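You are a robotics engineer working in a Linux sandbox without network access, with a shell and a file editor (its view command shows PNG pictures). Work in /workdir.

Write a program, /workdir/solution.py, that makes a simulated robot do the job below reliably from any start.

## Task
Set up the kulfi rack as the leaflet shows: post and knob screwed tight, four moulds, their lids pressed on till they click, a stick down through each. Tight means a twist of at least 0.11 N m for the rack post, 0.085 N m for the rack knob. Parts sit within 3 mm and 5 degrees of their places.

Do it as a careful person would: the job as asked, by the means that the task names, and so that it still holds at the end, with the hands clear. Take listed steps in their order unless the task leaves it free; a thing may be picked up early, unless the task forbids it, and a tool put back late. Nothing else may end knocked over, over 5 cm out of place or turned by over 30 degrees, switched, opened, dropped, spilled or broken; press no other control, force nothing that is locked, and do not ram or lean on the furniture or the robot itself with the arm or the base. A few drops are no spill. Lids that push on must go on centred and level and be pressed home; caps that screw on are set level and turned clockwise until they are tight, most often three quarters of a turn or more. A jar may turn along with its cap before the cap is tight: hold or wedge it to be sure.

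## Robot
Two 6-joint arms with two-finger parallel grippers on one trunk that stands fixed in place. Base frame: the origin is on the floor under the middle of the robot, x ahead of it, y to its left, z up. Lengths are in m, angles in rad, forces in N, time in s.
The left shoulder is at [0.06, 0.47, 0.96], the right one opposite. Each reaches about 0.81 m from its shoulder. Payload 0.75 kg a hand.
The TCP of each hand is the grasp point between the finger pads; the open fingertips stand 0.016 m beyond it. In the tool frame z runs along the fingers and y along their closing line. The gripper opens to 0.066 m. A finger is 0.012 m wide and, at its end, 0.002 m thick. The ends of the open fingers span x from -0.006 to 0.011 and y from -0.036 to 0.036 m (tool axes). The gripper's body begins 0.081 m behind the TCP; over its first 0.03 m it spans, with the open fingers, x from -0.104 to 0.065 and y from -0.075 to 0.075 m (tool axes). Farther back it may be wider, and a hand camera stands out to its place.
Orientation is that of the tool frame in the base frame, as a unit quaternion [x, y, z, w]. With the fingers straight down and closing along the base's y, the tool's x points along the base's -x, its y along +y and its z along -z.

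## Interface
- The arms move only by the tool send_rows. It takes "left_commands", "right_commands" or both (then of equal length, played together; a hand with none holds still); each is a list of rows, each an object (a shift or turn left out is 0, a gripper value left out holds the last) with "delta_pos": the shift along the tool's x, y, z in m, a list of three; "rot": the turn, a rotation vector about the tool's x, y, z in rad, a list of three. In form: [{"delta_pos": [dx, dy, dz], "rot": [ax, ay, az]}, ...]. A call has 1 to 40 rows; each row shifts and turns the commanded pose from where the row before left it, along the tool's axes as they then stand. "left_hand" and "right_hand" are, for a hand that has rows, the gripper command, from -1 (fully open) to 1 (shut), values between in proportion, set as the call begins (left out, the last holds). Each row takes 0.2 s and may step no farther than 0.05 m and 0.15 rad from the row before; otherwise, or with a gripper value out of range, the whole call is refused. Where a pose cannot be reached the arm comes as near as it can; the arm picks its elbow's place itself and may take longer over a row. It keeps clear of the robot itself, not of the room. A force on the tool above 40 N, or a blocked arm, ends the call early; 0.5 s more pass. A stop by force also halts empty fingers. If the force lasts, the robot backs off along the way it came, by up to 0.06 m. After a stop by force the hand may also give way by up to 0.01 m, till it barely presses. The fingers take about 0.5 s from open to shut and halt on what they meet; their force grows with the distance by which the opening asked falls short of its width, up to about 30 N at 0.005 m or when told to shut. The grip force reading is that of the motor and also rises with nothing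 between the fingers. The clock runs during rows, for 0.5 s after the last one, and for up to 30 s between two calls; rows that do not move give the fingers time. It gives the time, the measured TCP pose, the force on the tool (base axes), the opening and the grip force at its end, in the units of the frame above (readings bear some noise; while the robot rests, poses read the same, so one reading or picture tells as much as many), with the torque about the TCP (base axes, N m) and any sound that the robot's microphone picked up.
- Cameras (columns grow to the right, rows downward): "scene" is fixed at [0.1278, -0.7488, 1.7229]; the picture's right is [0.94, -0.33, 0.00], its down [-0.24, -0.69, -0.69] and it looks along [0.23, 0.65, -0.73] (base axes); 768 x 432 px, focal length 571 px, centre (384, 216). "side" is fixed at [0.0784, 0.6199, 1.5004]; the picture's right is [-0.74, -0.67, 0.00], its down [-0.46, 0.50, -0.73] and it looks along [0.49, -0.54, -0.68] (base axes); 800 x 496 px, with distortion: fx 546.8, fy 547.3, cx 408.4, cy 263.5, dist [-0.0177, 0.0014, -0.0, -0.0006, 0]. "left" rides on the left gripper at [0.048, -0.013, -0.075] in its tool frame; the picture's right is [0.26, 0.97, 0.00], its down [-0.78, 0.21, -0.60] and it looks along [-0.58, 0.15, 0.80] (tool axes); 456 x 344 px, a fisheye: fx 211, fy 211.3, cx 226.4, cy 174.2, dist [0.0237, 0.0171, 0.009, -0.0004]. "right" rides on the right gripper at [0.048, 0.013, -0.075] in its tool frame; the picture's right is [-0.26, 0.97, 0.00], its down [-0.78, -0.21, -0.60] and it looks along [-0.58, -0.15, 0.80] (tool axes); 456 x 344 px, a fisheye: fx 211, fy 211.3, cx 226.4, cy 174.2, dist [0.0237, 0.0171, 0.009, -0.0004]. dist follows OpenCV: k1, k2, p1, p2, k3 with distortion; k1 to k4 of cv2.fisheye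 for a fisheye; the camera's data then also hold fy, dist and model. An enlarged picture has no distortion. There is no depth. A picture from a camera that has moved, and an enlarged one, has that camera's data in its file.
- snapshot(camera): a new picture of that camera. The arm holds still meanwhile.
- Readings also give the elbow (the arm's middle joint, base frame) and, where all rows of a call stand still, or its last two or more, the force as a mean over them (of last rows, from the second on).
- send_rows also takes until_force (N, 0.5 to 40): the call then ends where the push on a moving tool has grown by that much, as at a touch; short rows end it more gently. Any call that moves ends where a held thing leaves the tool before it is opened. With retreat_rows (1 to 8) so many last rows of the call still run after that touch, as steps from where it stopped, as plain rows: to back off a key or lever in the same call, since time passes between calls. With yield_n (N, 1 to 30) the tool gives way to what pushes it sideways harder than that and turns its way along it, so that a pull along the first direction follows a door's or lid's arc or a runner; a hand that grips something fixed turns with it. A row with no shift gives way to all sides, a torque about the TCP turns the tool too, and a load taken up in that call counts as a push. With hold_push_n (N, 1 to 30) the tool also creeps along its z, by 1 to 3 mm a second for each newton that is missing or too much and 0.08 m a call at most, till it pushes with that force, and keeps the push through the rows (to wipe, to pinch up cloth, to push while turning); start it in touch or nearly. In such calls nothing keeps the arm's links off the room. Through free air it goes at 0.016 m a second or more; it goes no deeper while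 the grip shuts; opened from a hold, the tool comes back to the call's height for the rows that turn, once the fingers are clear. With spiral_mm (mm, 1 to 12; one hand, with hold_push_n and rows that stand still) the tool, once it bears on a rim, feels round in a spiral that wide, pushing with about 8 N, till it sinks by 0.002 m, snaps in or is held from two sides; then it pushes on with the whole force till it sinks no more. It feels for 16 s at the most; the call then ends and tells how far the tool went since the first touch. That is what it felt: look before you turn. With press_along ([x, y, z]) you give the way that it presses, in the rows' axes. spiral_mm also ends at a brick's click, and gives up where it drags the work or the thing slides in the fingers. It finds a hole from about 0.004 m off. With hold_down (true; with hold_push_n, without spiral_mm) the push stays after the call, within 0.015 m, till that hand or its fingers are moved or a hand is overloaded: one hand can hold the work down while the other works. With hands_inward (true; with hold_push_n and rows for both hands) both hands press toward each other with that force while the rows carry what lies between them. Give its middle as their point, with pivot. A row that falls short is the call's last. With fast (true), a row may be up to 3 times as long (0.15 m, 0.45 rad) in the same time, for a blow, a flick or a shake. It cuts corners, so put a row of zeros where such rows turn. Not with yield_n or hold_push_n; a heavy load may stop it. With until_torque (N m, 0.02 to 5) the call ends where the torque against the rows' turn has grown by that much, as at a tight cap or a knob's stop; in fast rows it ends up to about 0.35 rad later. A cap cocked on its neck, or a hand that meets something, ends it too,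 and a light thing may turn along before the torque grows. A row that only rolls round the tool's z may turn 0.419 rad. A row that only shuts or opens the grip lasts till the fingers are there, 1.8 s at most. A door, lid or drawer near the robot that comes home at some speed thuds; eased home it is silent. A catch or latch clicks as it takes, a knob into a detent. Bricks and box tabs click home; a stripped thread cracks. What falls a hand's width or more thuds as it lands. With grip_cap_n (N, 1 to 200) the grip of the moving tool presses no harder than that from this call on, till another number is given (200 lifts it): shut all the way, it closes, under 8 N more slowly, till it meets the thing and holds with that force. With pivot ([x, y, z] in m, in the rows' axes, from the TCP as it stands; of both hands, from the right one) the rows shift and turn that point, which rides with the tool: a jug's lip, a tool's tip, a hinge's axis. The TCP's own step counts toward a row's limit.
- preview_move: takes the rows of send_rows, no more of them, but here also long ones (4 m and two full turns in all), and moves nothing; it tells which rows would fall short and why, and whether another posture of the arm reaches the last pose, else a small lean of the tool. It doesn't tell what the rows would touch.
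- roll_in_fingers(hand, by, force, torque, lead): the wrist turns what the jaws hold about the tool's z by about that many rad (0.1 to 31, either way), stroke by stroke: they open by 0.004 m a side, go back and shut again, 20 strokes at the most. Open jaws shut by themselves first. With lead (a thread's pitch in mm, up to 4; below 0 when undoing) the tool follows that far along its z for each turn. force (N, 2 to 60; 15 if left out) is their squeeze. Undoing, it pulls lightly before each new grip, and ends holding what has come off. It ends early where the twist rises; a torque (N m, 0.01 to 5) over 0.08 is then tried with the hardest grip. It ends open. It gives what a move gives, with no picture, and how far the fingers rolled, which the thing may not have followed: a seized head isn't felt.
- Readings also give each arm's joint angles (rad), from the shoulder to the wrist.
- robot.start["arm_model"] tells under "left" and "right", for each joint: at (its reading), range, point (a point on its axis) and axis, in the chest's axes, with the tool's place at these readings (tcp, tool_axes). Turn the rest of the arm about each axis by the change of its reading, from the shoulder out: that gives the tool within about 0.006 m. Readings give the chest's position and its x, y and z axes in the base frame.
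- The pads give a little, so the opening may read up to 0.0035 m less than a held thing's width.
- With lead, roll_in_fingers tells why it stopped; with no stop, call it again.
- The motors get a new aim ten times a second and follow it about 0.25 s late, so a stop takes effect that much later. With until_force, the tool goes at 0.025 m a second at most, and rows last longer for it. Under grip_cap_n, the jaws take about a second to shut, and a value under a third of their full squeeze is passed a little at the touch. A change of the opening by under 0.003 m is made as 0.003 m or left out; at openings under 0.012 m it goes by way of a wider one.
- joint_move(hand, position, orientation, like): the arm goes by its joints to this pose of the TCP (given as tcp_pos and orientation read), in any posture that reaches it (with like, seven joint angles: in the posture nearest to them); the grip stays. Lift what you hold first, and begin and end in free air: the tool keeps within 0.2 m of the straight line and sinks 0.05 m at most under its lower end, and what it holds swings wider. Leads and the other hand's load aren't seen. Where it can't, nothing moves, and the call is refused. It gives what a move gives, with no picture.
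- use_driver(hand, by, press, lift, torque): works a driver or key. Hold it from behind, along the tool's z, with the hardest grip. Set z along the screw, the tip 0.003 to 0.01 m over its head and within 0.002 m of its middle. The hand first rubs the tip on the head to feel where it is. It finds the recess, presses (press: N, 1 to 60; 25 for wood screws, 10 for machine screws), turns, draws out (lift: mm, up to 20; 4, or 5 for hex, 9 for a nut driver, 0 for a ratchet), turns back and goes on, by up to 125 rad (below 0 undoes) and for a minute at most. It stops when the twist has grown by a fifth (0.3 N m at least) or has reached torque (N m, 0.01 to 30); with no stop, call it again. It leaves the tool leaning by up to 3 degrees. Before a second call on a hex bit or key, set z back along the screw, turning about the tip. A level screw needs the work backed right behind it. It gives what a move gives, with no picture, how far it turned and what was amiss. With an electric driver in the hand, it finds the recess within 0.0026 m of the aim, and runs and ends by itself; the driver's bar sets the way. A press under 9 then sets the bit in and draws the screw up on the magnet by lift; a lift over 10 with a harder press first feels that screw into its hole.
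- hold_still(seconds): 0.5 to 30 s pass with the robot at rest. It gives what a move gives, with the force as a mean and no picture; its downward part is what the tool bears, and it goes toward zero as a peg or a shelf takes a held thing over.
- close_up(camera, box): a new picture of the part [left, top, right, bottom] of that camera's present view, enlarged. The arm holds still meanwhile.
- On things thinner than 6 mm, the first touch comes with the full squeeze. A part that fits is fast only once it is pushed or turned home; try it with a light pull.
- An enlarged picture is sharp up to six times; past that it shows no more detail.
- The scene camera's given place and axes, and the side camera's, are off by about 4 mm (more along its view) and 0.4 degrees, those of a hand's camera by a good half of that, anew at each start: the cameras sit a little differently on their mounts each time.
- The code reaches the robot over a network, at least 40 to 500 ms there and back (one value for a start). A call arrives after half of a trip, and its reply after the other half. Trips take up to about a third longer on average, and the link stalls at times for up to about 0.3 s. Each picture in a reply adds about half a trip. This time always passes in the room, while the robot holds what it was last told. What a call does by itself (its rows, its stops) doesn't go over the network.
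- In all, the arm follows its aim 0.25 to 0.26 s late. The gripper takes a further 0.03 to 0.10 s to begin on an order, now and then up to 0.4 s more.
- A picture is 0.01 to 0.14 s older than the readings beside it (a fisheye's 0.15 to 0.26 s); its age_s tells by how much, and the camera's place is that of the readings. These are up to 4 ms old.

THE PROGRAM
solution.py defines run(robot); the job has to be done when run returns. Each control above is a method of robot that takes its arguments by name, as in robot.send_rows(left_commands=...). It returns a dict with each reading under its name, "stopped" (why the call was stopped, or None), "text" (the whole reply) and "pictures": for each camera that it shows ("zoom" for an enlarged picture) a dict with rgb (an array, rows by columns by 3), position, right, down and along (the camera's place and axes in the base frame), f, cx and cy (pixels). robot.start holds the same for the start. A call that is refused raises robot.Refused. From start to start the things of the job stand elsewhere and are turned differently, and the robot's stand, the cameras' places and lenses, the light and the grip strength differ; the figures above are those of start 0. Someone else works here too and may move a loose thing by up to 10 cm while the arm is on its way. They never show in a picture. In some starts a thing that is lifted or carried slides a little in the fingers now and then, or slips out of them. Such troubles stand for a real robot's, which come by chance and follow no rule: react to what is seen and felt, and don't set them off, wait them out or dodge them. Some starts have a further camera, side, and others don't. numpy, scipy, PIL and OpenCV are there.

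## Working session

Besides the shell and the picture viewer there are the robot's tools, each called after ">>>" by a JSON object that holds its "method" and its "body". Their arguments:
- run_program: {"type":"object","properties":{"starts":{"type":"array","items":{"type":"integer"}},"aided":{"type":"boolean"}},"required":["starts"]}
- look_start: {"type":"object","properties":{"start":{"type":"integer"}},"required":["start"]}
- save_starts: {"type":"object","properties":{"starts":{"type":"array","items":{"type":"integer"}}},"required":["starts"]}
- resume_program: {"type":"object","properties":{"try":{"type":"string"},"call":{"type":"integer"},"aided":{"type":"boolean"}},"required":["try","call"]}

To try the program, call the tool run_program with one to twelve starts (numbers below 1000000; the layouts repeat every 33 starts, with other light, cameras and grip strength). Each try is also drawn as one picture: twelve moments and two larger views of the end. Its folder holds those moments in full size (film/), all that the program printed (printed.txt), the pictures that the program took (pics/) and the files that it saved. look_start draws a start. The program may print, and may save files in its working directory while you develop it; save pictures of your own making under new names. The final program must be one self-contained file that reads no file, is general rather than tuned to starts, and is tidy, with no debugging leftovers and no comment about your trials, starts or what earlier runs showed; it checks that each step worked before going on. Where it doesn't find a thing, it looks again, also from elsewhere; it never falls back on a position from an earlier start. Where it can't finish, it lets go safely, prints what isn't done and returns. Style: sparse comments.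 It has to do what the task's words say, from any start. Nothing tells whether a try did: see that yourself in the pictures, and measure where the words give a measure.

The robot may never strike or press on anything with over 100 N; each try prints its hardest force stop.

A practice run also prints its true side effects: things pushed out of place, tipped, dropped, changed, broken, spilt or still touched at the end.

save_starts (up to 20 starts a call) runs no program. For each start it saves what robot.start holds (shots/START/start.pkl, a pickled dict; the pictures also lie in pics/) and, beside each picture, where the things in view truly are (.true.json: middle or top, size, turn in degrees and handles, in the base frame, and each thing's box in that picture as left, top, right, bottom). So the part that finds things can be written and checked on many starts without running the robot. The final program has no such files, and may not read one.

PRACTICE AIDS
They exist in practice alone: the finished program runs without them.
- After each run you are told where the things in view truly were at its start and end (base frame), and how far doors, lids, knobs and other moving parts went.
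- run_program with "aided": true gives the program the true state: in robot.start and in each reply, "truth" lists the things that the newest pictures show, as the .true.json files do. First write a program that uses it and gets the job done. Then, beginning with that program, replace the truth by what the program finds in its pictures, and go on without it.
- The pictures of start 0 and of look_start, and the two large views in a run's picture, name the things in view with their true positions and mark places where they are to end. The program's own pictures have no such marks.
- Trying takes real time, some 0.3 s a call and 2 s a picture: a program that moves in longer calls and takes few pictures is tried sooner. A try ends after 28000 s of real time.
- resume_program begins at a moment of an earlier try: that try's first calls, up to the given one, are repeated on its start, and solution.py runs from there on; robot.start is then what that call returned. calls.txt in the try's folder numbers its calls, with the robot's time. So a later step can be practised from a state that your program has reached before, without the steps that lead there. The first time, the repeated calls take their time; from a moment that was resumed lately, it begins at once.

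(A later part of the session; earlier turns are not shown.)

```bash
cd /workdir; cat dev/mdl.py dev/arm.py
```

```text
def turned(stuff, *steps):
    """A lathed part from (z0, z1, r0[, r1]) in millimetres."""
    return [Cone(stuff, *np.array(step) / 1000) for step in steps]


BOARD_TOP, BOARD_HALF = .742, np.array([.18, .43])
PLATE = .0967
HOLES = [(i * .038, j * .038) for i in (-1, 1) for j in (-1, 1)]
RACK = ([box(STEEL, (-.072, .072), (-.072, .072), (PLATE - .0025, PLATE), holes=HOLES, bore=.0214),
         box(STEEL, (-.072, .072), (-.072, .072), (0, .005)), Cone(STEEL, PLATE, .105, .0025)]
        + [Cone(STEEL, .005, PLATE - .0025, .003, at=(i * .0665, j * .0665)) for i in (-1, 1) for j in (-1, 1)])
POST = turned(STEEL, (0, 70.3, 6.55), (70.3, 73, 9, 11.2), (73, 97.5, 11.2), (97.5, 100, 11.2, 9.8), (100, 108.5, 2.5))
KNOB = turned(BLACK, (0, 15, 9.9), (15, 25.5, 18), (25.5, 28.5, 18, 11), (28.5, 30, 11, 3))
MOULD = turned(STEEL, (-82.8, 0, 8.1, 20.8), (0, 2.9, 26), (2.9, 14.4, 21.9))
LID = turned(PINK, (0, 9.8, 25.3), (9.8, 14, 24.9), (14, 22.3, 7.3))
STICK = turned(WOOD, (0, 135, 2.5))
BOARD = [box(GREEN, (-.18, .18), (-.43, .43), (-.012, 0))]
BLOCKS = [box(WOOD, (-.131, -.099), (.184, .216), (0, .03)), box(WOOD, (.095, .125), (-.3025, -.1625), (0, .04))]
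CRADLES = [box(WOOD, (u - .0045, u + .0045), (v - w, v + w), (0, h))
           for v in .15 + .075 * np.arange(4) for u, w, h in ((-.003, .019, .026), (.0455, .024, .019))]
# how the parts sit in the board's blocks and cradles
STORES = dict(post=[Pose([-.115, .2, 0])], mould=[Pose([.0515, .15 + .075 * i, .033], swing(Z, X)) for i in range(4)],
              stick=[Pose([.11, -.18 - .035 * i, 0]) for i in range(4)])
TABLE = [box(WOOD, (-.2, .42), (-.85, .47), (-.04, -.012))]
BACKDROP = [Hull(OTHER, [(x, y, z) for x, z in ((.222, -.012), (.365, .255), (.42, .255), (.42, -.012)) for y in (-.13, .5)]),
            Cone(OTHER, -.012, .21, .135, at=(.335, -.53)), box(OTHER, (.42, .5), (-1, 1), (-.1, 1))]
STAND = [box(BLACK, (-.25, .172), (-.61, .61), (.78, .833))]


def loft(sections, side=1, out=0):
    """A black solid through the sections (z, x0, x1, y0, y1), in millimetres."""
    return Hull(BLACK, [(x / 1000, side * (y + out) / 1000, z / 1000) for z, x0, x1, *ys in sections for x in (x0, x1) for y in ys])


@lru_cache(None)
def jaws(millimetres):
    return [loft(sections, side, millimetres / 2) for sections in (TIPS, KNUCKLES) for side in (-1, 1)]


def fingers(opening):
    return jaws(round(opening * 4000) / 4)


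TIPS = (16.03, -1.35, 8.43, .06, 2.11), (-20, -14.12, 15.81, 3.54, 17.57)
KNUCKLES = (-19, -15, 17, 3, 19), (-40, -23, 27, 5, 27), (-56, -29, 29, 6, 28), (-80, -29, 29, 6, 28)
PALM = [((-75, -22, 18, -75, 75), (-108, -33, 28, -75, 75)), ((-85, -38, 15, -22, 22), (-140, -38, 25, -22, 22)),
        ((-93, -112, -62, -23, 23), (-135, -112, -30, -23, 23)), ((-72, 45, 67, 2, 24), (-100, 25, 67, 2, 24)),
        ((-135, -40, 40, -40, 40), (-230, -40, 40, -40, 40))]
LINK = turned(BLACK, (0, 300, 35))
# ---------------------------------------------------------------- arms

UPPER_ARM, FOREARM, HAND = .3059, .3, .1997
WRIST_TO_TOOL = np.array([[0., 0, 1], [0, 1, 0], [-1, 0, 0]])
WIDEST = .066


def pointing(heading, tilt, roll=0.):
    """Tool axes: fingers down, tipped forward toward the heading, rolled about themselves (degrees)."""
    heading, tilt, roll = np.radians([heading, tilt, roll])
    return about(2, heading) @ about(1, -tilt) @ np.diag([-1., 1, -1]) @ about(2, roll)


def about(axis, a):
    c, s = np.cos(a), np.sin(a)
    return np.array([[1, 0, 0], [0, c, -s], [0, s, c]] if axis == 0 else
                    [[c, 0, s], [0, 1, 0], [-s, 0, c]] if axis == 1 else [[c, -s, 0], [s, c, 0], [0, 0, 1]])


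def beyond(value, limit, scale):
    return (np.maximum(value - limit, 0) / scale) ** 2


class Arm:
    """One arm with its camera. Poses are true ones; the readings are corrected by a Kalman filter."""

    # joint offsets, sag of four joints, camera mount, shift against the board, and what is left near the present pose
    SPREAD = np.r_[.02, .02, .02, .05, .04, .05, .002, .003, .01, .01, [.003] * 3, [.004] * 3,
                   .008, .008, .003, [.0008] * 3, [.002] * 3]

    def __init__(self, robot, name):
        self.robot, self.name = robot, name
        model, chest = robot.start['arm_model'][name], np.array(robot.start['chest position'])
        self.shoulder = chest + model['point'][1]
        tool = Pose(chest + model['tcp'], Rotation.from_matrix(np.array(model['tool_axes']).T).as_matrix())
        self.lens = View(robot.start['pictures'][name])
        self.mount = tool.inv @ self.lens.read
        self.palm = [loft(sections, np.sign(self.mount.p[1])) for sections in PALM]
        self.state, self.cov = np.zeros(len(self.SPREAD)), np.diag(self.SPREAD ** 2)
        self.read = self.aim = tool
        self.slack, self.side = np.zeros(6), np.zeros(6)
        self.tool, self.part, self.clear = Body('tool', []), None, 0.
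        self.note(robot.start)

    def joints(self, pose):
        """Joint angles for a pose (the arm taken as straight where it is out of reach), and the wrist's distance."""
        d = pose.p - HAND * pose.z - self.shoulder
        far, heading = np.linalg.norm(d), np.arctan2(d[1], d[0])
        bend = np.arccos(np.clip((far ** 2 - UPPER_ARM ** 2 - FOREARM ** 2) / (2 * UPPER_ARM * FOREARM), -1, 1))
        lean = np.arctan2(np.hypot(d[0], d[1]), d[2]) - np.arctan2(FOREARM * np.sin(bend), UPPER_ARM + FOREARM * np.cos(bend))
        M = (about(2, heading) @ about(1, lean + bend - np.pi / 2)).T @ pose.R @ WRIST_TO_TOOL.T
        return np.array([heading, lean, bend, np.arctan2(M[1, 0], -M[2, 0]), np.arccos(np.clip(M[0, 0], -1, 1)),
                         np.arctan2(M[0, 1], M[0, 2])]), far

    def chain(self, q):
        """The tool's pose, and a point on and the direction of each joint's axis."""
        R, p, points, axes = np.eye(3), self.shoulder, [], []
        for a, axis, length in zip(q - [0, np.pi / 2, 0, 0, 0, 0], (2, 1, 1, 0, 1, 0), (0, UPPER_ARM, 0, FOREARM, 0, HAND)):
            points.append(p)
            axes.append(R[:, axis])
            R = R @ about(axis, a)
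            p = p + length * R[:, 0]
        return Pose(p, R @ WRIST_TO_TOOL), np.array(points), np.array(axes)

    def strain(self, pose):
        """What a pose costs for being near the arm's limits; infinite beyond them."""
        q, far = self.joints(pose)
        near = np.array([far, -far, q[1], abs(q[3]), -q[4], q[4], abs(q[5])])
        if (near > [.597, -.2, 1.36, 2.7, -.25, 2.05, 2.85]).any():
            return np.inf
        return beyond(near, [.55, -.3, 1.15, 1.5, -.6, 1.8, 1.6], [.025, .08, .15, 1.2, .3, .25, 1.2]).sum()

    def bodies(self, pose, opening):
        """Fingertips, the rest of the hand, and the forearm."""
        elbow, wrist = self.chain(self.joints(pose)[0])[1][3:5]
        return [Body('tips', fingers(opening)[:2], pose), Body('hand', fingers(opening)[2:] + self.palm, pose),
                Body('forearm', LINK, Pose(elbow, swing(Z, wrist - elbow)))]

    def loads(self, q):
        tool, points, axes = self.chain(q)
        weights = [(.8, (points[1] + points[2]) / 2), (.7, (points[2] + 2 * points[4]) / 3), (.75, tool @ [-.02, 0, -.1])]
        moments = np.array([9.81 * sum(m * (c - points[j]) for m, c in weights[min(j - 1, 2):]) for j in range(1, 5)])
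        return moments[:, 0] * axes[1:5, 1] - moments[:, 1] * axes[1:5, 0]

    def corrected(self, read, state):
        q = self.joints(read)[0]
        true = self.chain(q + state[:6] + np.r_[0, state[6:10] * self.loads(q), 0])[0]
        return (true @ (self.chain(q)[0].inv @ read)).shifted(state[16:19]).twisted(state[19:])

    def eye(self, state):
        return self.mount.twisted(state[10:16])

    @property
    def pose(self):
        return self.tool.pose

    def as_read(self, pose):
        read = pose
        for _ in range(4):
            read = read.twisted(self.corrected(read, self.state).twist_to(pose))
        return read

    def camera(self):
        """The camera's pose, and how it hangs on the filter's state."""
        states = self.state + np.eye(len(self.state) + 1, len(self.state), -1) * 1e-5
        at = [self.corrected(self.read, s) @ self.eye(s) for s in states]
        return at[0], np.array([at[0].twist_to(other) for other in at[1:]]).T / 1e-5

    def learn(self, H, change, cov):
        """Takes over a picture's estimate: H @ state has changed by so much and now has this covariance."""
        before = H @ self.cov @ H.T
        gain = self.cov @ H.T @ np.linalg.inv(before)
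        self.state = self.state + gain @ change
        self.cov = self.cov - gain @ (before - cov) @ gain.T
        self.tool.pose = self.corrected(self.read, self.state)

    def take(self, read):
        moved = self.read.twist_to(read)
        way = np.linalg.norm(moved[:3]) / .15 + np.linalg.norm(moved[3:]) / .8
        kept = np.r_[np.ones(19), np.full(6, np.exp(-way))]
        self.state, self.read, self.angles = self.state * kept, read, self.joints(read)[0]
        self.cov = self.cov * np.outer(kept, kept) + np.diag((1 - kept ** 2) * self.SPREAD ** 2)
        self.cov[16:18, 16:18] += np.eye(2) * .0003 ** 2
        self.tool.pose = self.corrected(read, self.state)

    def note(self, reply):
        self.reply, n = reply, self.name
        self.take(Pose(reply[n + '_tcp_pos'], Rotation.from_quat(reply[n + '_orientation']).as_matrix()))
        self.opening, self.squeeze, self.force = reply[n + '_opening'], reply[n + '_grasp_force'], np.array(reply[n + '_force'])
        return reply

    def send(self, aims, opening=None, turn=.145):
        """Commands a row for each aim, or more where the step is too long."""
        grip = {} if opening is None else {self.name + '_hand': float(np.clip(1 - 2 * opening / WIDEST, -1, 1))}
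        rows = []
        for aim in aims:
            t = self.aim.twist_to(aim)
            n = int(max(np.linalg.norm(t[:3]) / .048, np.linalg.norm(t[3:]) / turn)) + 1
            rows += [{'delta_pos': (t[:3] / n @ self.aim.toward(aim, i / n).R).tolist(),
                      'rot': (t[3:] / n @ self.aim.R).tolist()} for i in range(n)]
            self.aim = aim
        for i in range(0, len(rows), 40):
            self.note(self.robot.send_rows(**{self.name + '_commands': rows[i:i + 40]}, **grip))
            trace(self, 'send', len(rows), opening is not None and f'open {opening:.3f}')  #D
            if self.reply['stopped']:
                raise Trouble(f"the {self.name} arm stopped: {self.reply['stopped']}")
        if self.part and not self.holds(self.part):
            raise Trouble(f'the {self.part.name} has left the fingers')

    def holds(self, part):
        return .45 * part.width < self.opening < part.width + .005

    def torques(self, q, force):
        tool, points, axes = self.chain(q)
        return (axes * np.cross(tool.p - points, force)).sum(1)

    def play(self, q, push=0):
        """How far the command has to lead each joint against its load, and half the width of its dead band."""
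        load = np.r_[0, self.loads(q), 0] - push
        return (self.slack - [0, .004, 0, 0, 0, 0] - load * [0, .0032, .0013, .003, .009, 0],
                [.0015, .005, .003, .002, .003, .002] + abs(load) * [0, .0018, .0006, 0, 0, 0])

    def sync(self):
        """Makes the commanded pose known again."""
        self.aim, self.side = self.chain(self.angles + self.play(self.angles)[0])[0], np.zeros(6)
        self.note(self.robot.joint_move(hand=self.name, position=self.aim.p.tolist(), like=self.reply[self.name + '_joint angles'],
                                        orientation=Rotation.from_matrix(self.aim.R).as_quat().tolist()))
        trace(self, 'sync')  #D

    def follow(self, path, still=1, free=True, opening=None):
        """Goes through joint angles as read, leading each joint by its friction, which it learns in free air."""
        start = turning = self.angles
        aims = []
        for q in path:
            sag, band = self.play(q)
            self.side = np.where(abs(q - turning) > .0005 + .15 * band, np.sign(q - turning), self.side)
            step = ((q - turning) * self.side > 0) * (q - turning)
            turning = turning + step
            self.slack *= np.exp(-np.linalg.norm(step[:3]) / 2)
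            aims.append(self.chain(q + sag + self.side * band)[0])
        self.send(aims + aims[-1:] * still, opening)
        miss = path[-1] - self.angles
        friction(self, free, start)  #D
        if free:
            moving = (miss * self.side > 0) | (abs(self.angles - start) > .003)
            self.slack += np.clip([.35, .6, .5, .15, .3, .15] * miss * moving, -.008, .008)

    def press(self, pose, newtons):
        """Leans toward a pose so as to push straight down there with about that force."""
        q = self.joints(self.as_read(pose))[0]
        push = self.torques(q, -Z * newtons)
        sag, band = self.play(q, push)
        self.side = np.where(abs(push) > .2, np.sign(push), self.side)
        aim = self.chain(q + sag + self.side * band)[0]
        self.send([self.aim.toward(aim, share) for share in (.25, .5, .75, 1, 1)])

    def move(self, *poses, step=.004, **options):
        """Goes in straight lines."""
        reads = [self.read]
        for goal in map(self.as_read, poses):
            at, t = reads[-1], reads[-1].twist_to(goal)
            n = int(max(np.linalg.norm(t[:3]) / step, np.linalg.norm(t[3:]) / .1)) + 1
            reads += [at.twisted(t * (i + 1) / n) for i in range(n)]
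        self.follow([self.joints(read)[0] for read in reads[1:]], **options)

    def sweep(self, *corners):
        """Joint angles along straight lines between the corners, about a row apart."""
        path = []
        for a, b in zip(corners, corners[1:]):
            n = int(np.max(abs(b - a) / [.07, .07, .1, .13, .12, .14])) + 1
            path += list(np.linspace(a, b, n + 1)[1:])
        return path

    def settle(self, pose, within=.001, height=.002):
        for _ in range(3):
            self.move(pose)
            miss = self.pose.twist_to(pose)
            if np.hypot(*miss[:2]) < within and abs(miss[2]) < height and np.linalg.norm(miss[3:]) < .02:
                return

    def roll(self, angle, step=.4, sink=0., press=0., opening=None):
        """Sets the grip, goes in by press and turns the wrist alone, sinking for each radian; returns the angle made."""
        n, before = int(abs(angle) / step) + 1, self.angles[5]
        aims = [self.aim] * (opening is not None) * 5 + [self.aim @ Pose(Z * press)]
        self.send(aims + [aims[-1] @ Pose(Z * sink * a, about(2, a)) for a in np.linspace(0, angle, n + 1)[1:]], opening, .41)
        return self.angles[5] - before

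    def grip(self, opening):
        self.send([self.aim] * 4, opening)

    def picture(self, focus=None):
        """The camera's view, or the part of it around a focus (point, radius)."""
        box = None
        if focus:
            Q = self.camera()[0].inv @ focus[0]
            half = np.clip(self.lens.f[0] * focus[1] / np.linalg.norm(Q), 38, 150)
            middle = np.clip(self.lens.px(Q), half, self.lens.size - half)
            box = np.r_[middle - half, middle + half].astype(int).tolist()
        reply = self.robot.close_up(camera=self.name, box=box) if box else self.robot.snapshot(camera=self.name)
        view = View(reply['pictures']['zoom' if box else self.name])
        self.take(view.read @ self.mount.inv)
        record(self, reply['pictures']['zoom' if box else self.name], box, reply)  #D
        return view
```

```bash
cd /workdir; cat dev/plan.py dev/devlog.py
```

```text
# ---------------------------------------------------------------- planning

class Room:
    """What a hand has to keep clear of; the fingertips may come close to the things in floor."""

    def __init__(self, bodies, floor):
        self.all, self.floor = Obstacles(bodies), Obstacles([b for b in bodies if b in floor])
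        self.rest = Obstacles([b for b in bodies if b not in floor])

    def gap(self, arm, pose, opening, least=.002):
        tips, *hand = arm.bodies(pose, opening)
        gap = self.all.gap(hand, .014, least)
        if gap > least:
            gap = min(self.rest.gap([tips], gap, least), self.floor.gap([tips], .006) + .0085)
        return gap

    def best(self, arm, poses, opening, lifts=(0, .02, .05), extra=lambda pose: 0, limit=np.inf):
        """The cheapest of the poses, counting the way down to it, and its cost."""
        strains = [max(arm.strain(pose.shifted(Z * h)) for h in (lifts[0], lifts[-1])) + extra(pose) for pose in poses]
        found = None
        for i in np.argsort(strains):
            cost = strains[i]
            for h in lifts:
                if cost < limit:
                    gap = self.gap(arm, poses[i].shifted(Z * h), opening)
                    cost = max(cost, strains[i] + beyond(-gap, -.014, .005) if gap > .003 else np.inf)
            if cost < limit:
                found, limit = poses[i], cost
        return found, limit if found else np.inf


def route(arm, goal, bodies, opening):
    """Joint angles on a free way to the goal."""
    obstacles, ends = Obstacles(bodies), (arm.pose, goal)
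    first, last = (arm.joints(pose)[0] for pose in ends)

    def gap(pose, least=-1):
        load = [arm.part.at(pose @ arm.part.local)] if arm.part else []
        return obstacles.gap(arm.bodies(pose, opening) + load, .025, least)

    spare = [gap(pose) - .003 for pose in ends]
    lift, fold, rng = np.eye(6)[1], np.array([0, -1, 1.2, 0, 0, 0]), np.random.default_rng(0)
    ways = [(first - a * lift, last - b * lift) for a, b in ((0, 0), (.08, .08), (0, .16), (.16, 0), (.16, .16), (.28, .28))]
    ways += [(first - a * lift, first - a * lift + b * fold, last - a * lift + b * fold, last - a * lift)
             for a in (.1, .25) for b in (.3, .6)]
    backs = [[arm.joints(end.shifted(d))[0] for d in (Z * .05 - end.z * .05, Z * .12 - end.z * .1)] for end in ends]
    ways += [(a, b) for a in backs[0] for b in backs[1]] + [(*backs[0], *backs[1][::-1])]
    for a, b, share in rng.uniform(0, [.3, .3, 1], (25, 3)):
        middle = first + share * (last - first) - .3 * lift + rng.normal(0, [.25, .2, .3, .2, .3, .2])
        ways.append((first - a * lift, np.clip(middle, [-2, -.9, .3, -2.7, .25, -2.8], [2, 1.3, 2.5, 2.7, 2.05, 2.8]), last - b * lift))
    for (margin, growth), way in product(((.02, .15), (.01, .03)), ways):
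        path = arm.sweep(first, *way, last)
        for q in sorted(path, key=lambda q: rng.random()):
            pose = arm.chain(q)[0]
            need = min(margin, *(s + growth * np.linalg.norm(pose.p - end.p) for s, end in zip(spare, ends)))
            if gap(pose, need) < need:
                break
        else:
            return path
    log('no way', spare, obstacles.nearest, first, last)  #D
    return None
import pickle, time, traceback
LOG=open('log.txt','w'); REC=[]; FR=[]; NOW=[0]; TRUTH={}
def fmt(x):
    if isinstance(x,Pose): return f'<{np.round(x.p*1000,1).tolist()} z{np.round(x.z,3).tolist()}>'.replace(', ',' ')
    if isinstance(x,np.ndarray): return '['+' '.join(f'{v:.4g}' for v in np.round(x.ravel(),3 if abs(x).max()<1.01 else 2 if abs(x).max()<7 else 1)+0)+']'
    if isinstance(x,(float,np.floating)): return f'{x:.3g}'
    if isinstance(x,(tuple,list)): return '('+' '.join(fmt(v) for v in x)+')'
    return str(x)
def log(*a): print(*[fmt(x) for x in a],file=LOG,flush=True)
def trace(A,what,*a):
    r=A.reply; e=A.aim.twist_to(A.read); NOW[0]=r['time_s']
    extra=[l for l in r['text'].split('\n') if not l.startswith(('left_','right_','chest','time_s','left joints','right joints'))]
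    log(' .',round(r['time_s']),A.name[0],what,*[x for x in a if x],(A.pose.p*1000).round(1),'lag',(e[:3]*1000).round(),'F',A.force.round(),'Tz',r[A.name+'_wrist_torque'][2],'op',round(A.opening*1e4)/10,round(A.squeeze),*extra)
def record(A,pic,box,reply,cam=None):
    pic=dict(pic); pic['rgb']=cv2.imencode('.jpg',np.ascontiguousarray(pic['rgb'][...,::-1]),[1,93,cv2.IMWRITE_JPEG_SAMPLING_FACTOR,0x111111])[1]
    REC.append(dict(pic=pic,cam=cam or A.name,zoom=box,arm=A.name,op=A.opening,hand=(A.pose.p,A.pose.R),eye=(A.camera()[0].p,A.camera()[0].R),truth=reply.get('truth'),t=reply['time_s']))
def sighted(A,f,before,free):
    t=before.twist_to(f.camera.pose); o=f.outlines[0]
    REC[-1].update(eye=(f.camera.pose.p,f.camera.pose.R),uv=o.uv.astype(np.float32),w=f.weight.astype(np.float32),bodies=[(b.name,b.pose.p,b.pose.R) for b in f.bodies],before=(before.p,before.R))
    log('pic',len(REC)-1,A.name[0],'zoom' if REC[-1]['zoom'] else '',(t[:3]*1000).round(1),np.degrees(t[3:]).round(1),len(f.weight),round(float(f.weight.mean()),2) if len(f.weight) else 0,*[(b.name,b.pose,int((f.owner==f.bodies.index(b)).sum()),round(float(f.seen(b)),2)) for b in free])
def friction(A,free,start):
    q=A.angles; FR.append(dict(arm=A.name,q=q,load=A.loads(q),lag=A.joints(A.aim)[0]-q,side=A.side.copy(),free=free,moved=q-start,slack=A.slack.copy()))
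def mark(J,name): log('##',name,'t',round(NOW[0]),'cpu',round(time.process_time()))
def run(robot):
    try: Job(robot).run()
    except Exception: log(traceback.format_exc()); raise
    finally:
        mark(None,'end'); pickle.dump(dict(rec=REC,start=robot.start,fr=FR),open('rec.pkl','wb'))
```

```bash
cd /workdir; sed -n 1,420p dev/job.py
```

```text
# ---------------------------------------------------------------- the parts

def lying(shift, turn=.002):
    """The spread of a thing that stays on its support."""
    return np.diag([shift, shift, .0003, .002, .002, turn])


def loose(shift, turn):
    return np.diag([shift] * 3 + [turn] * 3)


def bearing(a, b):
    return np.degrees(np.arctan2(b[1] - a[1], b[0] - a[0]))


def apart(a, b):
    return np.hypot(a[0] - b[0], a[1] - b[1])


def turns(step, end=360):
    return [Pose(R=about(2, a)) for a in np.radians(np.arange(0, end, step))]


class Part(Body):
    """A round part with its axis along z.

    It is gripped at height, where it is width thick, depth beyond the TCP, with the hand leaning by one of tilts.
    Its foot goes in by entry till it sits at level over the rack's base; it may be let go drops above that.
    Lying about, it is looked for at middle over the board.
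    """
    foot, drops, entry = np.zeros(3), (0,), 0

    def __init__(self, pose=None):
        super().__init__(type(self).__name__.lower(), self.pieces, pose or Pose())
        self.lost, self.opening = pose is None, min(self.width + .02, .06)
        self.hole, self.turned, self.done = None, 0, False

    def grasps(self, tilt):
        R = pointing(0, tilt)
        return [turn @ Pose(Z * self.height - R @ [.0025, 0, self.depth], R) for turn in turns(15)]

    def rests(self):
        return [Pose()]

    def stances(self, board):
        """The poses that it can have at its place."""
        at = board.inv @ self.pose
        return [self.pose.shifted(Z * (-.012 * (abs(at.p[:2]) > BOARD_HALF).any() - at.p[2]))]


class Post(Part):
    pieces, height, width, depth, tilts = POST, .087, .022, .003, range(30, 80, 10)
    level, entry, middle, catch, thread = PLATE, .0083, .01, .0038, 25


class Knob(Part):
    pieces, height, width, depth, tilts = KNOB, .02, .036, .008, range(10, 70, 10)
    level, entry, middle, catch, thread = PLATE + .1, .009, .02, .0026, 38


class Mould(Part):
    pieces, height, width, depth, tilts = MOULD, .0135, .0438, .008, range(70, 120, 5)
    level, entry, middle, foot, drops = PLATE, .0828, .018, -Z * .0828, (.004, .012, .02, .03)


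class Lid(Part):
    pieces, height, width, tilts = LID, .018, .0146, range(10, 80, 10)
    level, entry, middle = PLATE + .0036, .0108, .011

    def grasps(self, tilt):
        R = pointing(0, tilt)
        at = Z * (.0148 - (R @ [.0084, 0, .016])[2]) - (R @ [.0035, 0, .0135]) * [1, 1, 0]
        return [turn @ Pose(at, R) for turn in turns(15)]

    def stances(self, board):
        """Across the board's edge a lid tips over till its rim is on the table."""
        at = (board.inv @ self.pose @ (Z * self.middle)) * [1, 1, 0]
        axis = np.argmax(abs(at[:2]) - BOARD_HALF)
        out, over = np.eye(3)[axis] * np.sign(at[axis]), abs(at[axis]) - BOARD_HALF[axis]
        found = [Pose(at - Z * .012 * (over > .02))] * int(over < .006 or over > .024)
        if -.003 < over < .032:
            tilt = np.arcsin(.012 / (.0253 + max(over - .004, 0)))
            R = rot(np.cross(Z, out) * tilt)
            found.append(Pose(at - out * over + R @ out * (over - self.middle * np.sin(tilt)) / np.cos(tilt), R))
        return [board @ pose for pose in found]


class Stick(Part):
    pieces, height, width, depth, tilts = STICK, .123, .005, .008, range(10, 70, 10)
    level, entry, middle = PLATE - .0786, .1045, .0025


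class Rack(Body):
    def __init__(self):
        super().__init__('rack', RACK)
        self.lost = True


# ---------------------------------------------------------------- seeing and going

class Cell:
    """The two arms and what they know of the bench."""

    def __init__(self, robot):
        self.robot = robot
        self.arms = self.left, self.right = Arm(robot, 'left'), Arm(robot, 'right')
        self.board, self.rack = Body('board', BOARD), Rack()
        self.table, self.blocks, self.cradles, backdrop = (Body(name, pieces, carrier=self.board) for name, pieces in (
            ('table', TABLE), ('blocks', BLOCKS), ('cradles', CRADLES), ('backdrop', BACKDROP)))
        self.fixed = [self.board, self.blocks, self.table, self.cradles, backdrop, Body('stand', STAND)]
        self.parts = [kind() for kind in [Post, Knob] + [Mould, Lid, Stick] * 4]
        self.sight = None

    def other(self, arm):
        return self.right if arm is self.left else self.left

    def things(self, but=()):
        return [b for b in self.fixed + [self.rack] + self.parts if b not in but and not (b.lost or b.carrier and b.carrier.lost)]

    def unused(self, kind):
        return [part for part in self.parts if isinstance(part, kind) and part.carrier is None]

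    def room(self, but=(), floor=()):
        return Room(self.things(but), [self.board, self.table, self.cradles, *floor])

    def look(self, arm, free=None, only=None, focus=None):
        """Corrects the arm, and the free bodies, by a picture; a focus (point, radius) enlarges it."""
        view, free, other = arm.picture(focus), free or {}, self.other(arm)
        pose, H = arm.camera()
        camera, tool = Body('camera', [], pose), arm.pose
        arm.tool.ride(camera)
        hands = other.bodies(other.pose, other.opening) + [Body('fingers', fingers(arm.opening), carrier=arm.tool)]
        traced = only or [self.board, self.blocks, self.rack] + [b for b in self.parts if b.carrier in (None, self.rack)]
        fit = Fit(view, camera, self.things() + hands, {camera: np.linalg.cholesky(H @ arm.cov @ H.T), **free}, traced + list(free))
        self.sight = Sight(view, camera.pose, [b.at(b.pose) for b in hands + self.parts if b in hands or b in (arm.part, other.part)])
        arm.tool.carrier, arm.tool.local = None, tool
        if fit.weight.sum() > .2 * len(fit.weight):
            arm.learn(H, pose.twist_to(camera.pose), fit.covariance(camera))
        sighted(arm, fit, pose, free)  #D
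        return fit

    def calibrate(self, arm):
        """Finds how the camera sits on the hand, from the fingertips."""
        view, pose, H = arm.picture(), arm.eye(arm.state), np.eye(len(arm.state))[10:16]
        camera, tips = Body('camera', [], pose), Body('tips', fingers(arm.opening)[:2])
        bodies = [tips, Body('knuckles', fingers(arm.opening)[2:])]
        fit = Fit(view, camera, bodies, {camera: np.linalg.cholesky(H @ arm.cov @ H.T)}, [tips])
        arm.learn(H, pose.twist_to(camera.pose), fit.covariance(camera))
        log('mount', arm.state[10:16] * 1000, fit.seen(tips))  #D

    def go(self, arm, goal, opening=None, then=(), first=True):
        """Travels through free air, sending the other arm home if it is in the way there or at the poses that follow."""
        other, width = self.other(arm), max(opening or 0, arm.opening)
        if first and self.crowds(other, other.pose, [b for pose in (goal, *then) for b in arm.bodies(pose, width)]):
            self.park(other, False)
        way = lambda: route(arm, goal, self.things([arm.part]) + other.bodies(other.pose, other.opening), width)
        path = way() or (first and self.park(other, False) and way())
        if not path:
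            raise Trouble(f'the {arm.name} arm has no free way')
        errors = np.linspace(arm.angles - arm.joints(arm.pose)[0], arm.joints(arm.as_read(goal))[0] - path[-1], len(path) + 1)
        arm.clear = 0
        arm.follow(path + errors[1:], still=2, opening=opening)
        log('  go miss', (arm.pose.twist_to(goal) * 1000).round(), 'q', path[-1].round(2))  #D
        if np.linalg.norm(arm.pose.p - goal.p) > .025:
            raise Trouble(f'the {arm.name} arm did not arrive')
        arm.clear = goal.p[2]

    def crowds(self, arm, pose, bodies):
        return bool(bodies) and Obstacles(bodies).gap(arm.bodies(pose, WIDEST), .03, .025) < .025

    def park(self, arm, first=True):
        side = np.sign(arm.shoulder[1])
        home = Pose([.3, side * .42, 1.04], pointing(-side * 10, 10))
        if np.linalg.norm(arm.pose.p - home.p) > .03:
            self.go(arm, home, first=first)
            return True

    def watch(self, arm, points, tilts, fars, but=(), keep=(), extra=lambda pose: 0):
        """Places the arm where it sees the points and is clear of the bodies in keep; tells whether it could."""
        middle, bodies = points.mean(0), self.things(but) + list(keep)
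        poses = [Pose(middle - R[:, 2] * far, R) for far in fars for tilt in tilts
                 for R in (pointing(bearing(arm.shoulder, middle) + k, tilt) for k in range(-45, 46, 15))]
        here = arm.pose

        def cost(pose):
            if arm.strain(pose) > 6 or self.crowds(arm, pose, list(keep)):
                return np.inf
            seen = Sight(arm.lens, pose @ arm.mount, [Body('fingers', fingers(WIDEST), pose)]).find(points, bodies)[0]
            return 10 * (1 - len(seen) / len(points)) + extra(pose) + 2 * (pose is not here)

        pose, worth = self.room([arm.part]).best(arm, poses + [here], WIDEST, (0, -.01), cost)
        log('watch', arm.name, worth, pose is here)  #D
        if pose and pose is not here:
            self.go(arm, pose, None if arm.part else WIDEST)
            return self.look(arm)
        return bool(pose)

    def refine(self, body, poses, sight, spread):
        """Gives the body the pose, out of some rough ones, that the sight bears out best; returns that share."""
        found = []
        body.lost = False
        for body.pose in poses:
            camera = Body('camera', [], sight.camera)
            fit = Fit(sight.view, camera, self.things() + sight.hands, {camera: loose(.0005, .001), body: spread}, [body])
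            found.append((fit.seen(body), body.pose))
        share, body.pose = max(found, key=lambda pair: pair[0])
        log('  refine', body.name, body.pose, [round(float(f[0]), 2) for f in found])  #D
        return share

    def find_board(self):
        for attempt in range(3):
            pictures = self.robot.snapshot(camera='scene')['pictures'] if attempt else self.robot.start['pictures']
            sights = [Sight(view, view.read, []) for view in (View(pictures[n]) for n in ('scene', 'side') if n in pictures)]
            chart = Chart(sights, [], Pose(Z * BOARD_TOP), (.05, .85), (-.8, .7), .005)
            score, rough = chart.best(self.board, [Pose(R=about(2, a)) for a in np.arange(-.3, .31, .03)], [0], rim=.03)[0]
            if score > .35:
                found = []
                for sight in sights:
                    self.refine(self.board, [rough], sight, np.diag([.01, .01, 1e-5, 1e-5, 1e-5, .02]))
                    found.append(self.board.pose)
                self.board.pose = found[0].toward(found[-1], .5)
                return
            for arm in self.arms:
                arm.move(Pose(arm.shoulder + [.2, 0, .12 + .05 * attempt], pointing(0, 10)), step=.02)
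        raise Trouble('the board is not to be seen')

    def locate(self, body, sights, least=.4):
        """Looks in the sights for a thing that is lost."""
        chart = Chart(sights, self.things(self.fixed[:3:2]), self.board.pose, (-.2, .23), (-.52, .48))
        rack, before = body is self.rack, body.pose
        rests, heights = (turns(7.5, 90), [.003, PLATE - .001]) if rack else (body.rests(), [body.middle])
        for score, body.pose in chart.best(body, rests, heights, 2):
            log('  found', body.name, score, body.pose)  #D
            if score > (.2 if rack else least):
                if rack:
                    poses = [max((body.pose @ turn for turn in turns(90)), key=lambda pose: np.trace(pose.R @ before.R.T))]
                else:
                    poses = body.stances(self.board.pose)
                P = body.points[::9]
                sight = max(sights, key=lambda s: len(s.find(P, self.things([body]))[0]) / np.linalg.norm(s.camera.p - P[0]))
                if self.refine(body, poses, sight, lying(.006, .08) if rack else lying(.003)) > .3:
                    return True
        body.pose, body.lost = before, True

    def search(self, least=0):
        """Looks over the bench, from least places and more, till all that is lost has been found."""
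        lost = lambda: [body for body in [self.rack] + self.parts if body.lost]
        places = [(.02, -.3), (0, .3), (.1, -.1), (.1, .15), (.14, -.3), (-.12, -.05), (.14, .33), (-.1, -.35), (-.1, .35), (.17, 0)]
        if lost() and not least:
            places.sort(key=lambda place: apart(self.board.pose @ [*place, 0], lost()[0].pose.p))
        sights = []
        for u, v in places:
            if len(sights) >= least and not lost():
                return
            points = self.board.pose @ [(u + i, v + j, .01) for i in (-.07, 0, .07) for j in (-.08, 0, .08)]
            arm = min(self.arms, key=lambda arm: apart(arm.shoulder, points[4]) + .15 * bool(arm.part))
            placed = self.watch(arm, points, (0, 15, 30), (.22, .28))
            if placed and len(sights) < min(least, 2):
                self.calibrate(arm)
            if placed:
                self.look(arm)
                sights.append(self.sight)
            if len(sights) >= max(least, 1):
                for body in lost():
                    self.locate(body, sights)
        if lost():
            raise Trouble(f'a {lost()[0].name} is not to be found')

    def review(self):
        """Checks in the last sight that the lids and the knob still lie where they did."""
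        sight = self.sight
        for kind in Lid, Knob:
            parts = [part for part in self.unused(kind) if not part.lost]
            for part in parts:
                i, uv = sight.find(part.pose @ ring(kind.middle, .01)[0], self.things([part]))
                if len(i) > 30 and sum(sight.view.likeness(uv, stuff).mean() for stuff in (GREEN, WOOD)) > .7:
                    part.lost = True
            if parts and not any(part.lost for part in parts):
                chart = Chart([sight], self.things(self.fixed[:3:2]), self.board.pose, (-.17, .17), (-.42, .42), .004)
                score, stray = chart.best(parts[0], [Pose()], [kind.middle])[0]
                for part in parts if score > .7 else ():
                    part.lost = .03 < apart(part.pose.p, stray.p) < .13
            for part in parts:
                if part.lost:
                    log('MOVED', part.name, part.pose)  #D
                    self.locate(part, [sight], .5)

    def check_rack(self, fit):
        if (fit.owner == fit.bodies.index(self.rack)).sum() > 40 and fit.seen(self.rack) < .3:
            self.rack.lost = True
            raise Trouble('the rack is not where it was')


# ---------------------------------------------------------------- handling

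class Hands(Cell):
    """Taking, carrying and putting."""

    def holds(self, arm, parts):
        """The part that is easiest to take, and the ways to do so as (cost, pose of the hand in the part's frame)."""
        def best(part, tilts, limit=np.inf):
            room = self.room([part], [self.rack] * (part.hole is not None))
            poses = [part.pose @ grasp for tilt in tilts for grasp in part.grasps(tilt)]
            return room.best(arm, poses, part.opening, (0, .02, .05), lambda pose: abs(pose.z @ part.pose.z + 1) * 1.5, limit)

        part, limit = parts[0], np.inf
        for other in parts if parts[1:] else ():
            cost = best(other, other.tilts, limit)[1]
            if cost < limit:
                part, limit = other, cost
        found = [best(part, [tilt], limit + 6) for tilt in part.tilts]
        return part, sorted(((cost, part.pose.inv @ pose) for pose, cost in found if pose), key=lambda pair: pair[0])

    def berth(self, arm, part, grasp, seat, under=(), limit=np.inf):
        """The best pose of the hand for letting the part go at a seat, and its cost."""
        poses = [seat.shifted(Z * drop) @ turn @ grasp for drop in part.drops for turn in turns(15)]
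        lifts = np.linspace(0, part.entry + .03, 3)
        low = (seat @ grasp).p[2]
        return self.room([part], under).best(arm, poses, part.opening - .006, lifts, lambda pose: 50 * (pose.p[2] - low), limit)

    def pick(self, arm, part, grasp):
        at = lambda height: (part.pose @ grasp).shifted(Z * height)
        before = part.pose
        self.go(arm, at(.05), part.opening, [at(0)])
        share = self.look(arm, {part: lying(.004)}).seen(part)
        if isinstance(part, Lid) and part.hole is None:
            share = self.refine(part, part.stances(self.board.pose), self.sight, lying(.002))
        self.review()
        if share < .25 or part.lost or np.abs(before.twist_to(part.pose) * [10, 10, 10, 1, 1, 0]).max() > .15:
            part.lost = part.lost or share < .25 and apart(before.p, part.pose.p) < .015
            raise Trouble(f'the {part.name} is not where it was')
        arm.move(at(.02))
        self.look(arm, {part: lying(.001)})
        arm.move(at(.005))
        arm.settle(at(0), .0012, .0015)
        log('at grasp', at(0).twist_to(arm.pose) * 1000)  #D
        arm.grip(0)
        if not arm.holds(part):
            raise Trouble(f'the fingers missed the {part.name}')
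        arm.part, part.cov, part.origin = part, loose(.001, .01) ** 2, part.pose
        part.ride(arm.tool)
        arm.move(arm.pose.shifted(Z * max(.06, (part.hole is not None) * part.entry + .02)), step=.006)
        part.hole, arm.clear = None, arm.pose.p[2]
        self.measure(arm, shift=.002, turn=.04)

    def measure(self, arm, anchors=None, point=None, shift=.0005, turn=.004):
        """Finds the held part, which may have slid and turned by so much; given a point, the other hand looks there too."""
        part, before = arm.part, arm.part.local
        for wider in 0, 1, 2:
            part.local = before
            spread = part.cov + loose(shift + .003 * wider, turn + .1 * wider) ** 2
            fit = self.look(arm, {part: np.linalg.cholesky(spread)}, anchors)
            if fit.seen(part) > .3:
                break
        depth = np.r_[unit(part.pose.p - fit.camera.pose.p), 0, 0, 0] * .002
        part.cov = fit.covariance(part) + np.outer(depth, depth) + loose(.0003, .003) ** 2
        if point is not None:
            part.cov = self.look(self.other(arm), {part: np.linalg.cholesky(part.cov)}, anchors, (point, .035)).covariance(part)
        return fit

    def aim(self, arm, foot):
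        """The hand's pose with the held part's foot at a point, righting the part if it leans."""
        part = arm.part
        if (part.carried @ part.local.z)[2] < np.cos(.025):
            part.carried = swing(part.carried @ part.local.z, Z) @ part.carried
        return Pose(foot - part.carried @ (part.local @ part.foot), part.carried)

    def let_go(self, arm, carrier, pose):
        part, arm.part = arm.part, None
        part.ride(carrier)
        part.pose = pose
        arm.grip(part.opening - .006)
        arm.move(arm.pose.shifted(Z * .04), step=.006)
        arm.clear = 0

    def put_down(self, arm, place):
        """Sets the held part on the bench."""
        part = arm.part
        if place.z[2] > .999:
            place = (self.berth(arm, part, part.local.inv, place)[0] or place @ part.local.inv) @ part.local
        at = lambda height: place.shifted(Z * height) @ part.local.inv
        self.go(arm, at(.05), then=[at(0)])
        self.measure(arm, shift=.002, turn=.04)
        self.review()
        if any(apart(other.pose.p, place.p) < .05 for other in self.unused((Lid, Knob)) if not other.lost):
            raise Trouble('the place has been taken')
        arm.move(at(.005))
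        arm.move(at(-.001), step=.002, free=False)
        self.let_go(arm, None, place)
        part.lost = self.look(arm, {part: lying(.002)}).seen(part) < .25

    def hover(self, arm, seat, under, within, watched=True):
        """Brings the held part's foot just over the mouth of a seat; returns that mouth, and again if the other hand sees it."""
        part, watcher = arm.part, self.other(arm)
        mouth = seat @ (part.foot + Z * part.entry)
        at = self.berth(arm, part, part.local.inv, seat, under)[0]
        if not at:
            raise Trouble(f'no room for the hand with the {part.name}')
        part.carried, part.drop = at.R, (at @ part.local).p[2] - seat.p[2]
        above = self.aim(arm, mouth + Z * .035 + (mouth - self.rack.pose.p) * [.3, .3, 0])

        def watch():
            keep = [body for pose in (above, at.shifted(Z * part.entry), at)[:2 + isinstance(part, Stick)]
                    for body in arm.bodies(pose, part.opening)]
            own = unit(mouth - at.shifted(Z * part.entry) @ arm.mount.p)
            points = mouth + np.vstack([ring(z, .014)[0][::14] for z in (-.004, .004)])
            aslant = lambda pose: (beyond(abs(unit(mouth - pose @ watcher.mount.p) @ own), .55, .15)
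                                   + beyond(np.linalg.norm(mouth - pose.p), .15, .08))
            return watched and self.watch(watcher, points, (50, 65), (.14, .2), [part] + under, keep, aslant)

        watch()
        self.go(arm, above, then=[at])
        self.check_rack(self.measure(arm, shift=.002, turn=.04))
        point = mouth if watch() else None
        for height in .018, .011, .007, .005, .004:
            arm.move(self.aim(arm, mouth + Z * height))
            self.measure(arm, under, point)
            log('over', (part.pose @ part.foot - mouth) * 1000, part.pose.z)  #D
            if height < .015 and apart(part.pose @ part.foot, mouth) < within and part.pose.z[2] > np.cos(.035):
                break
```

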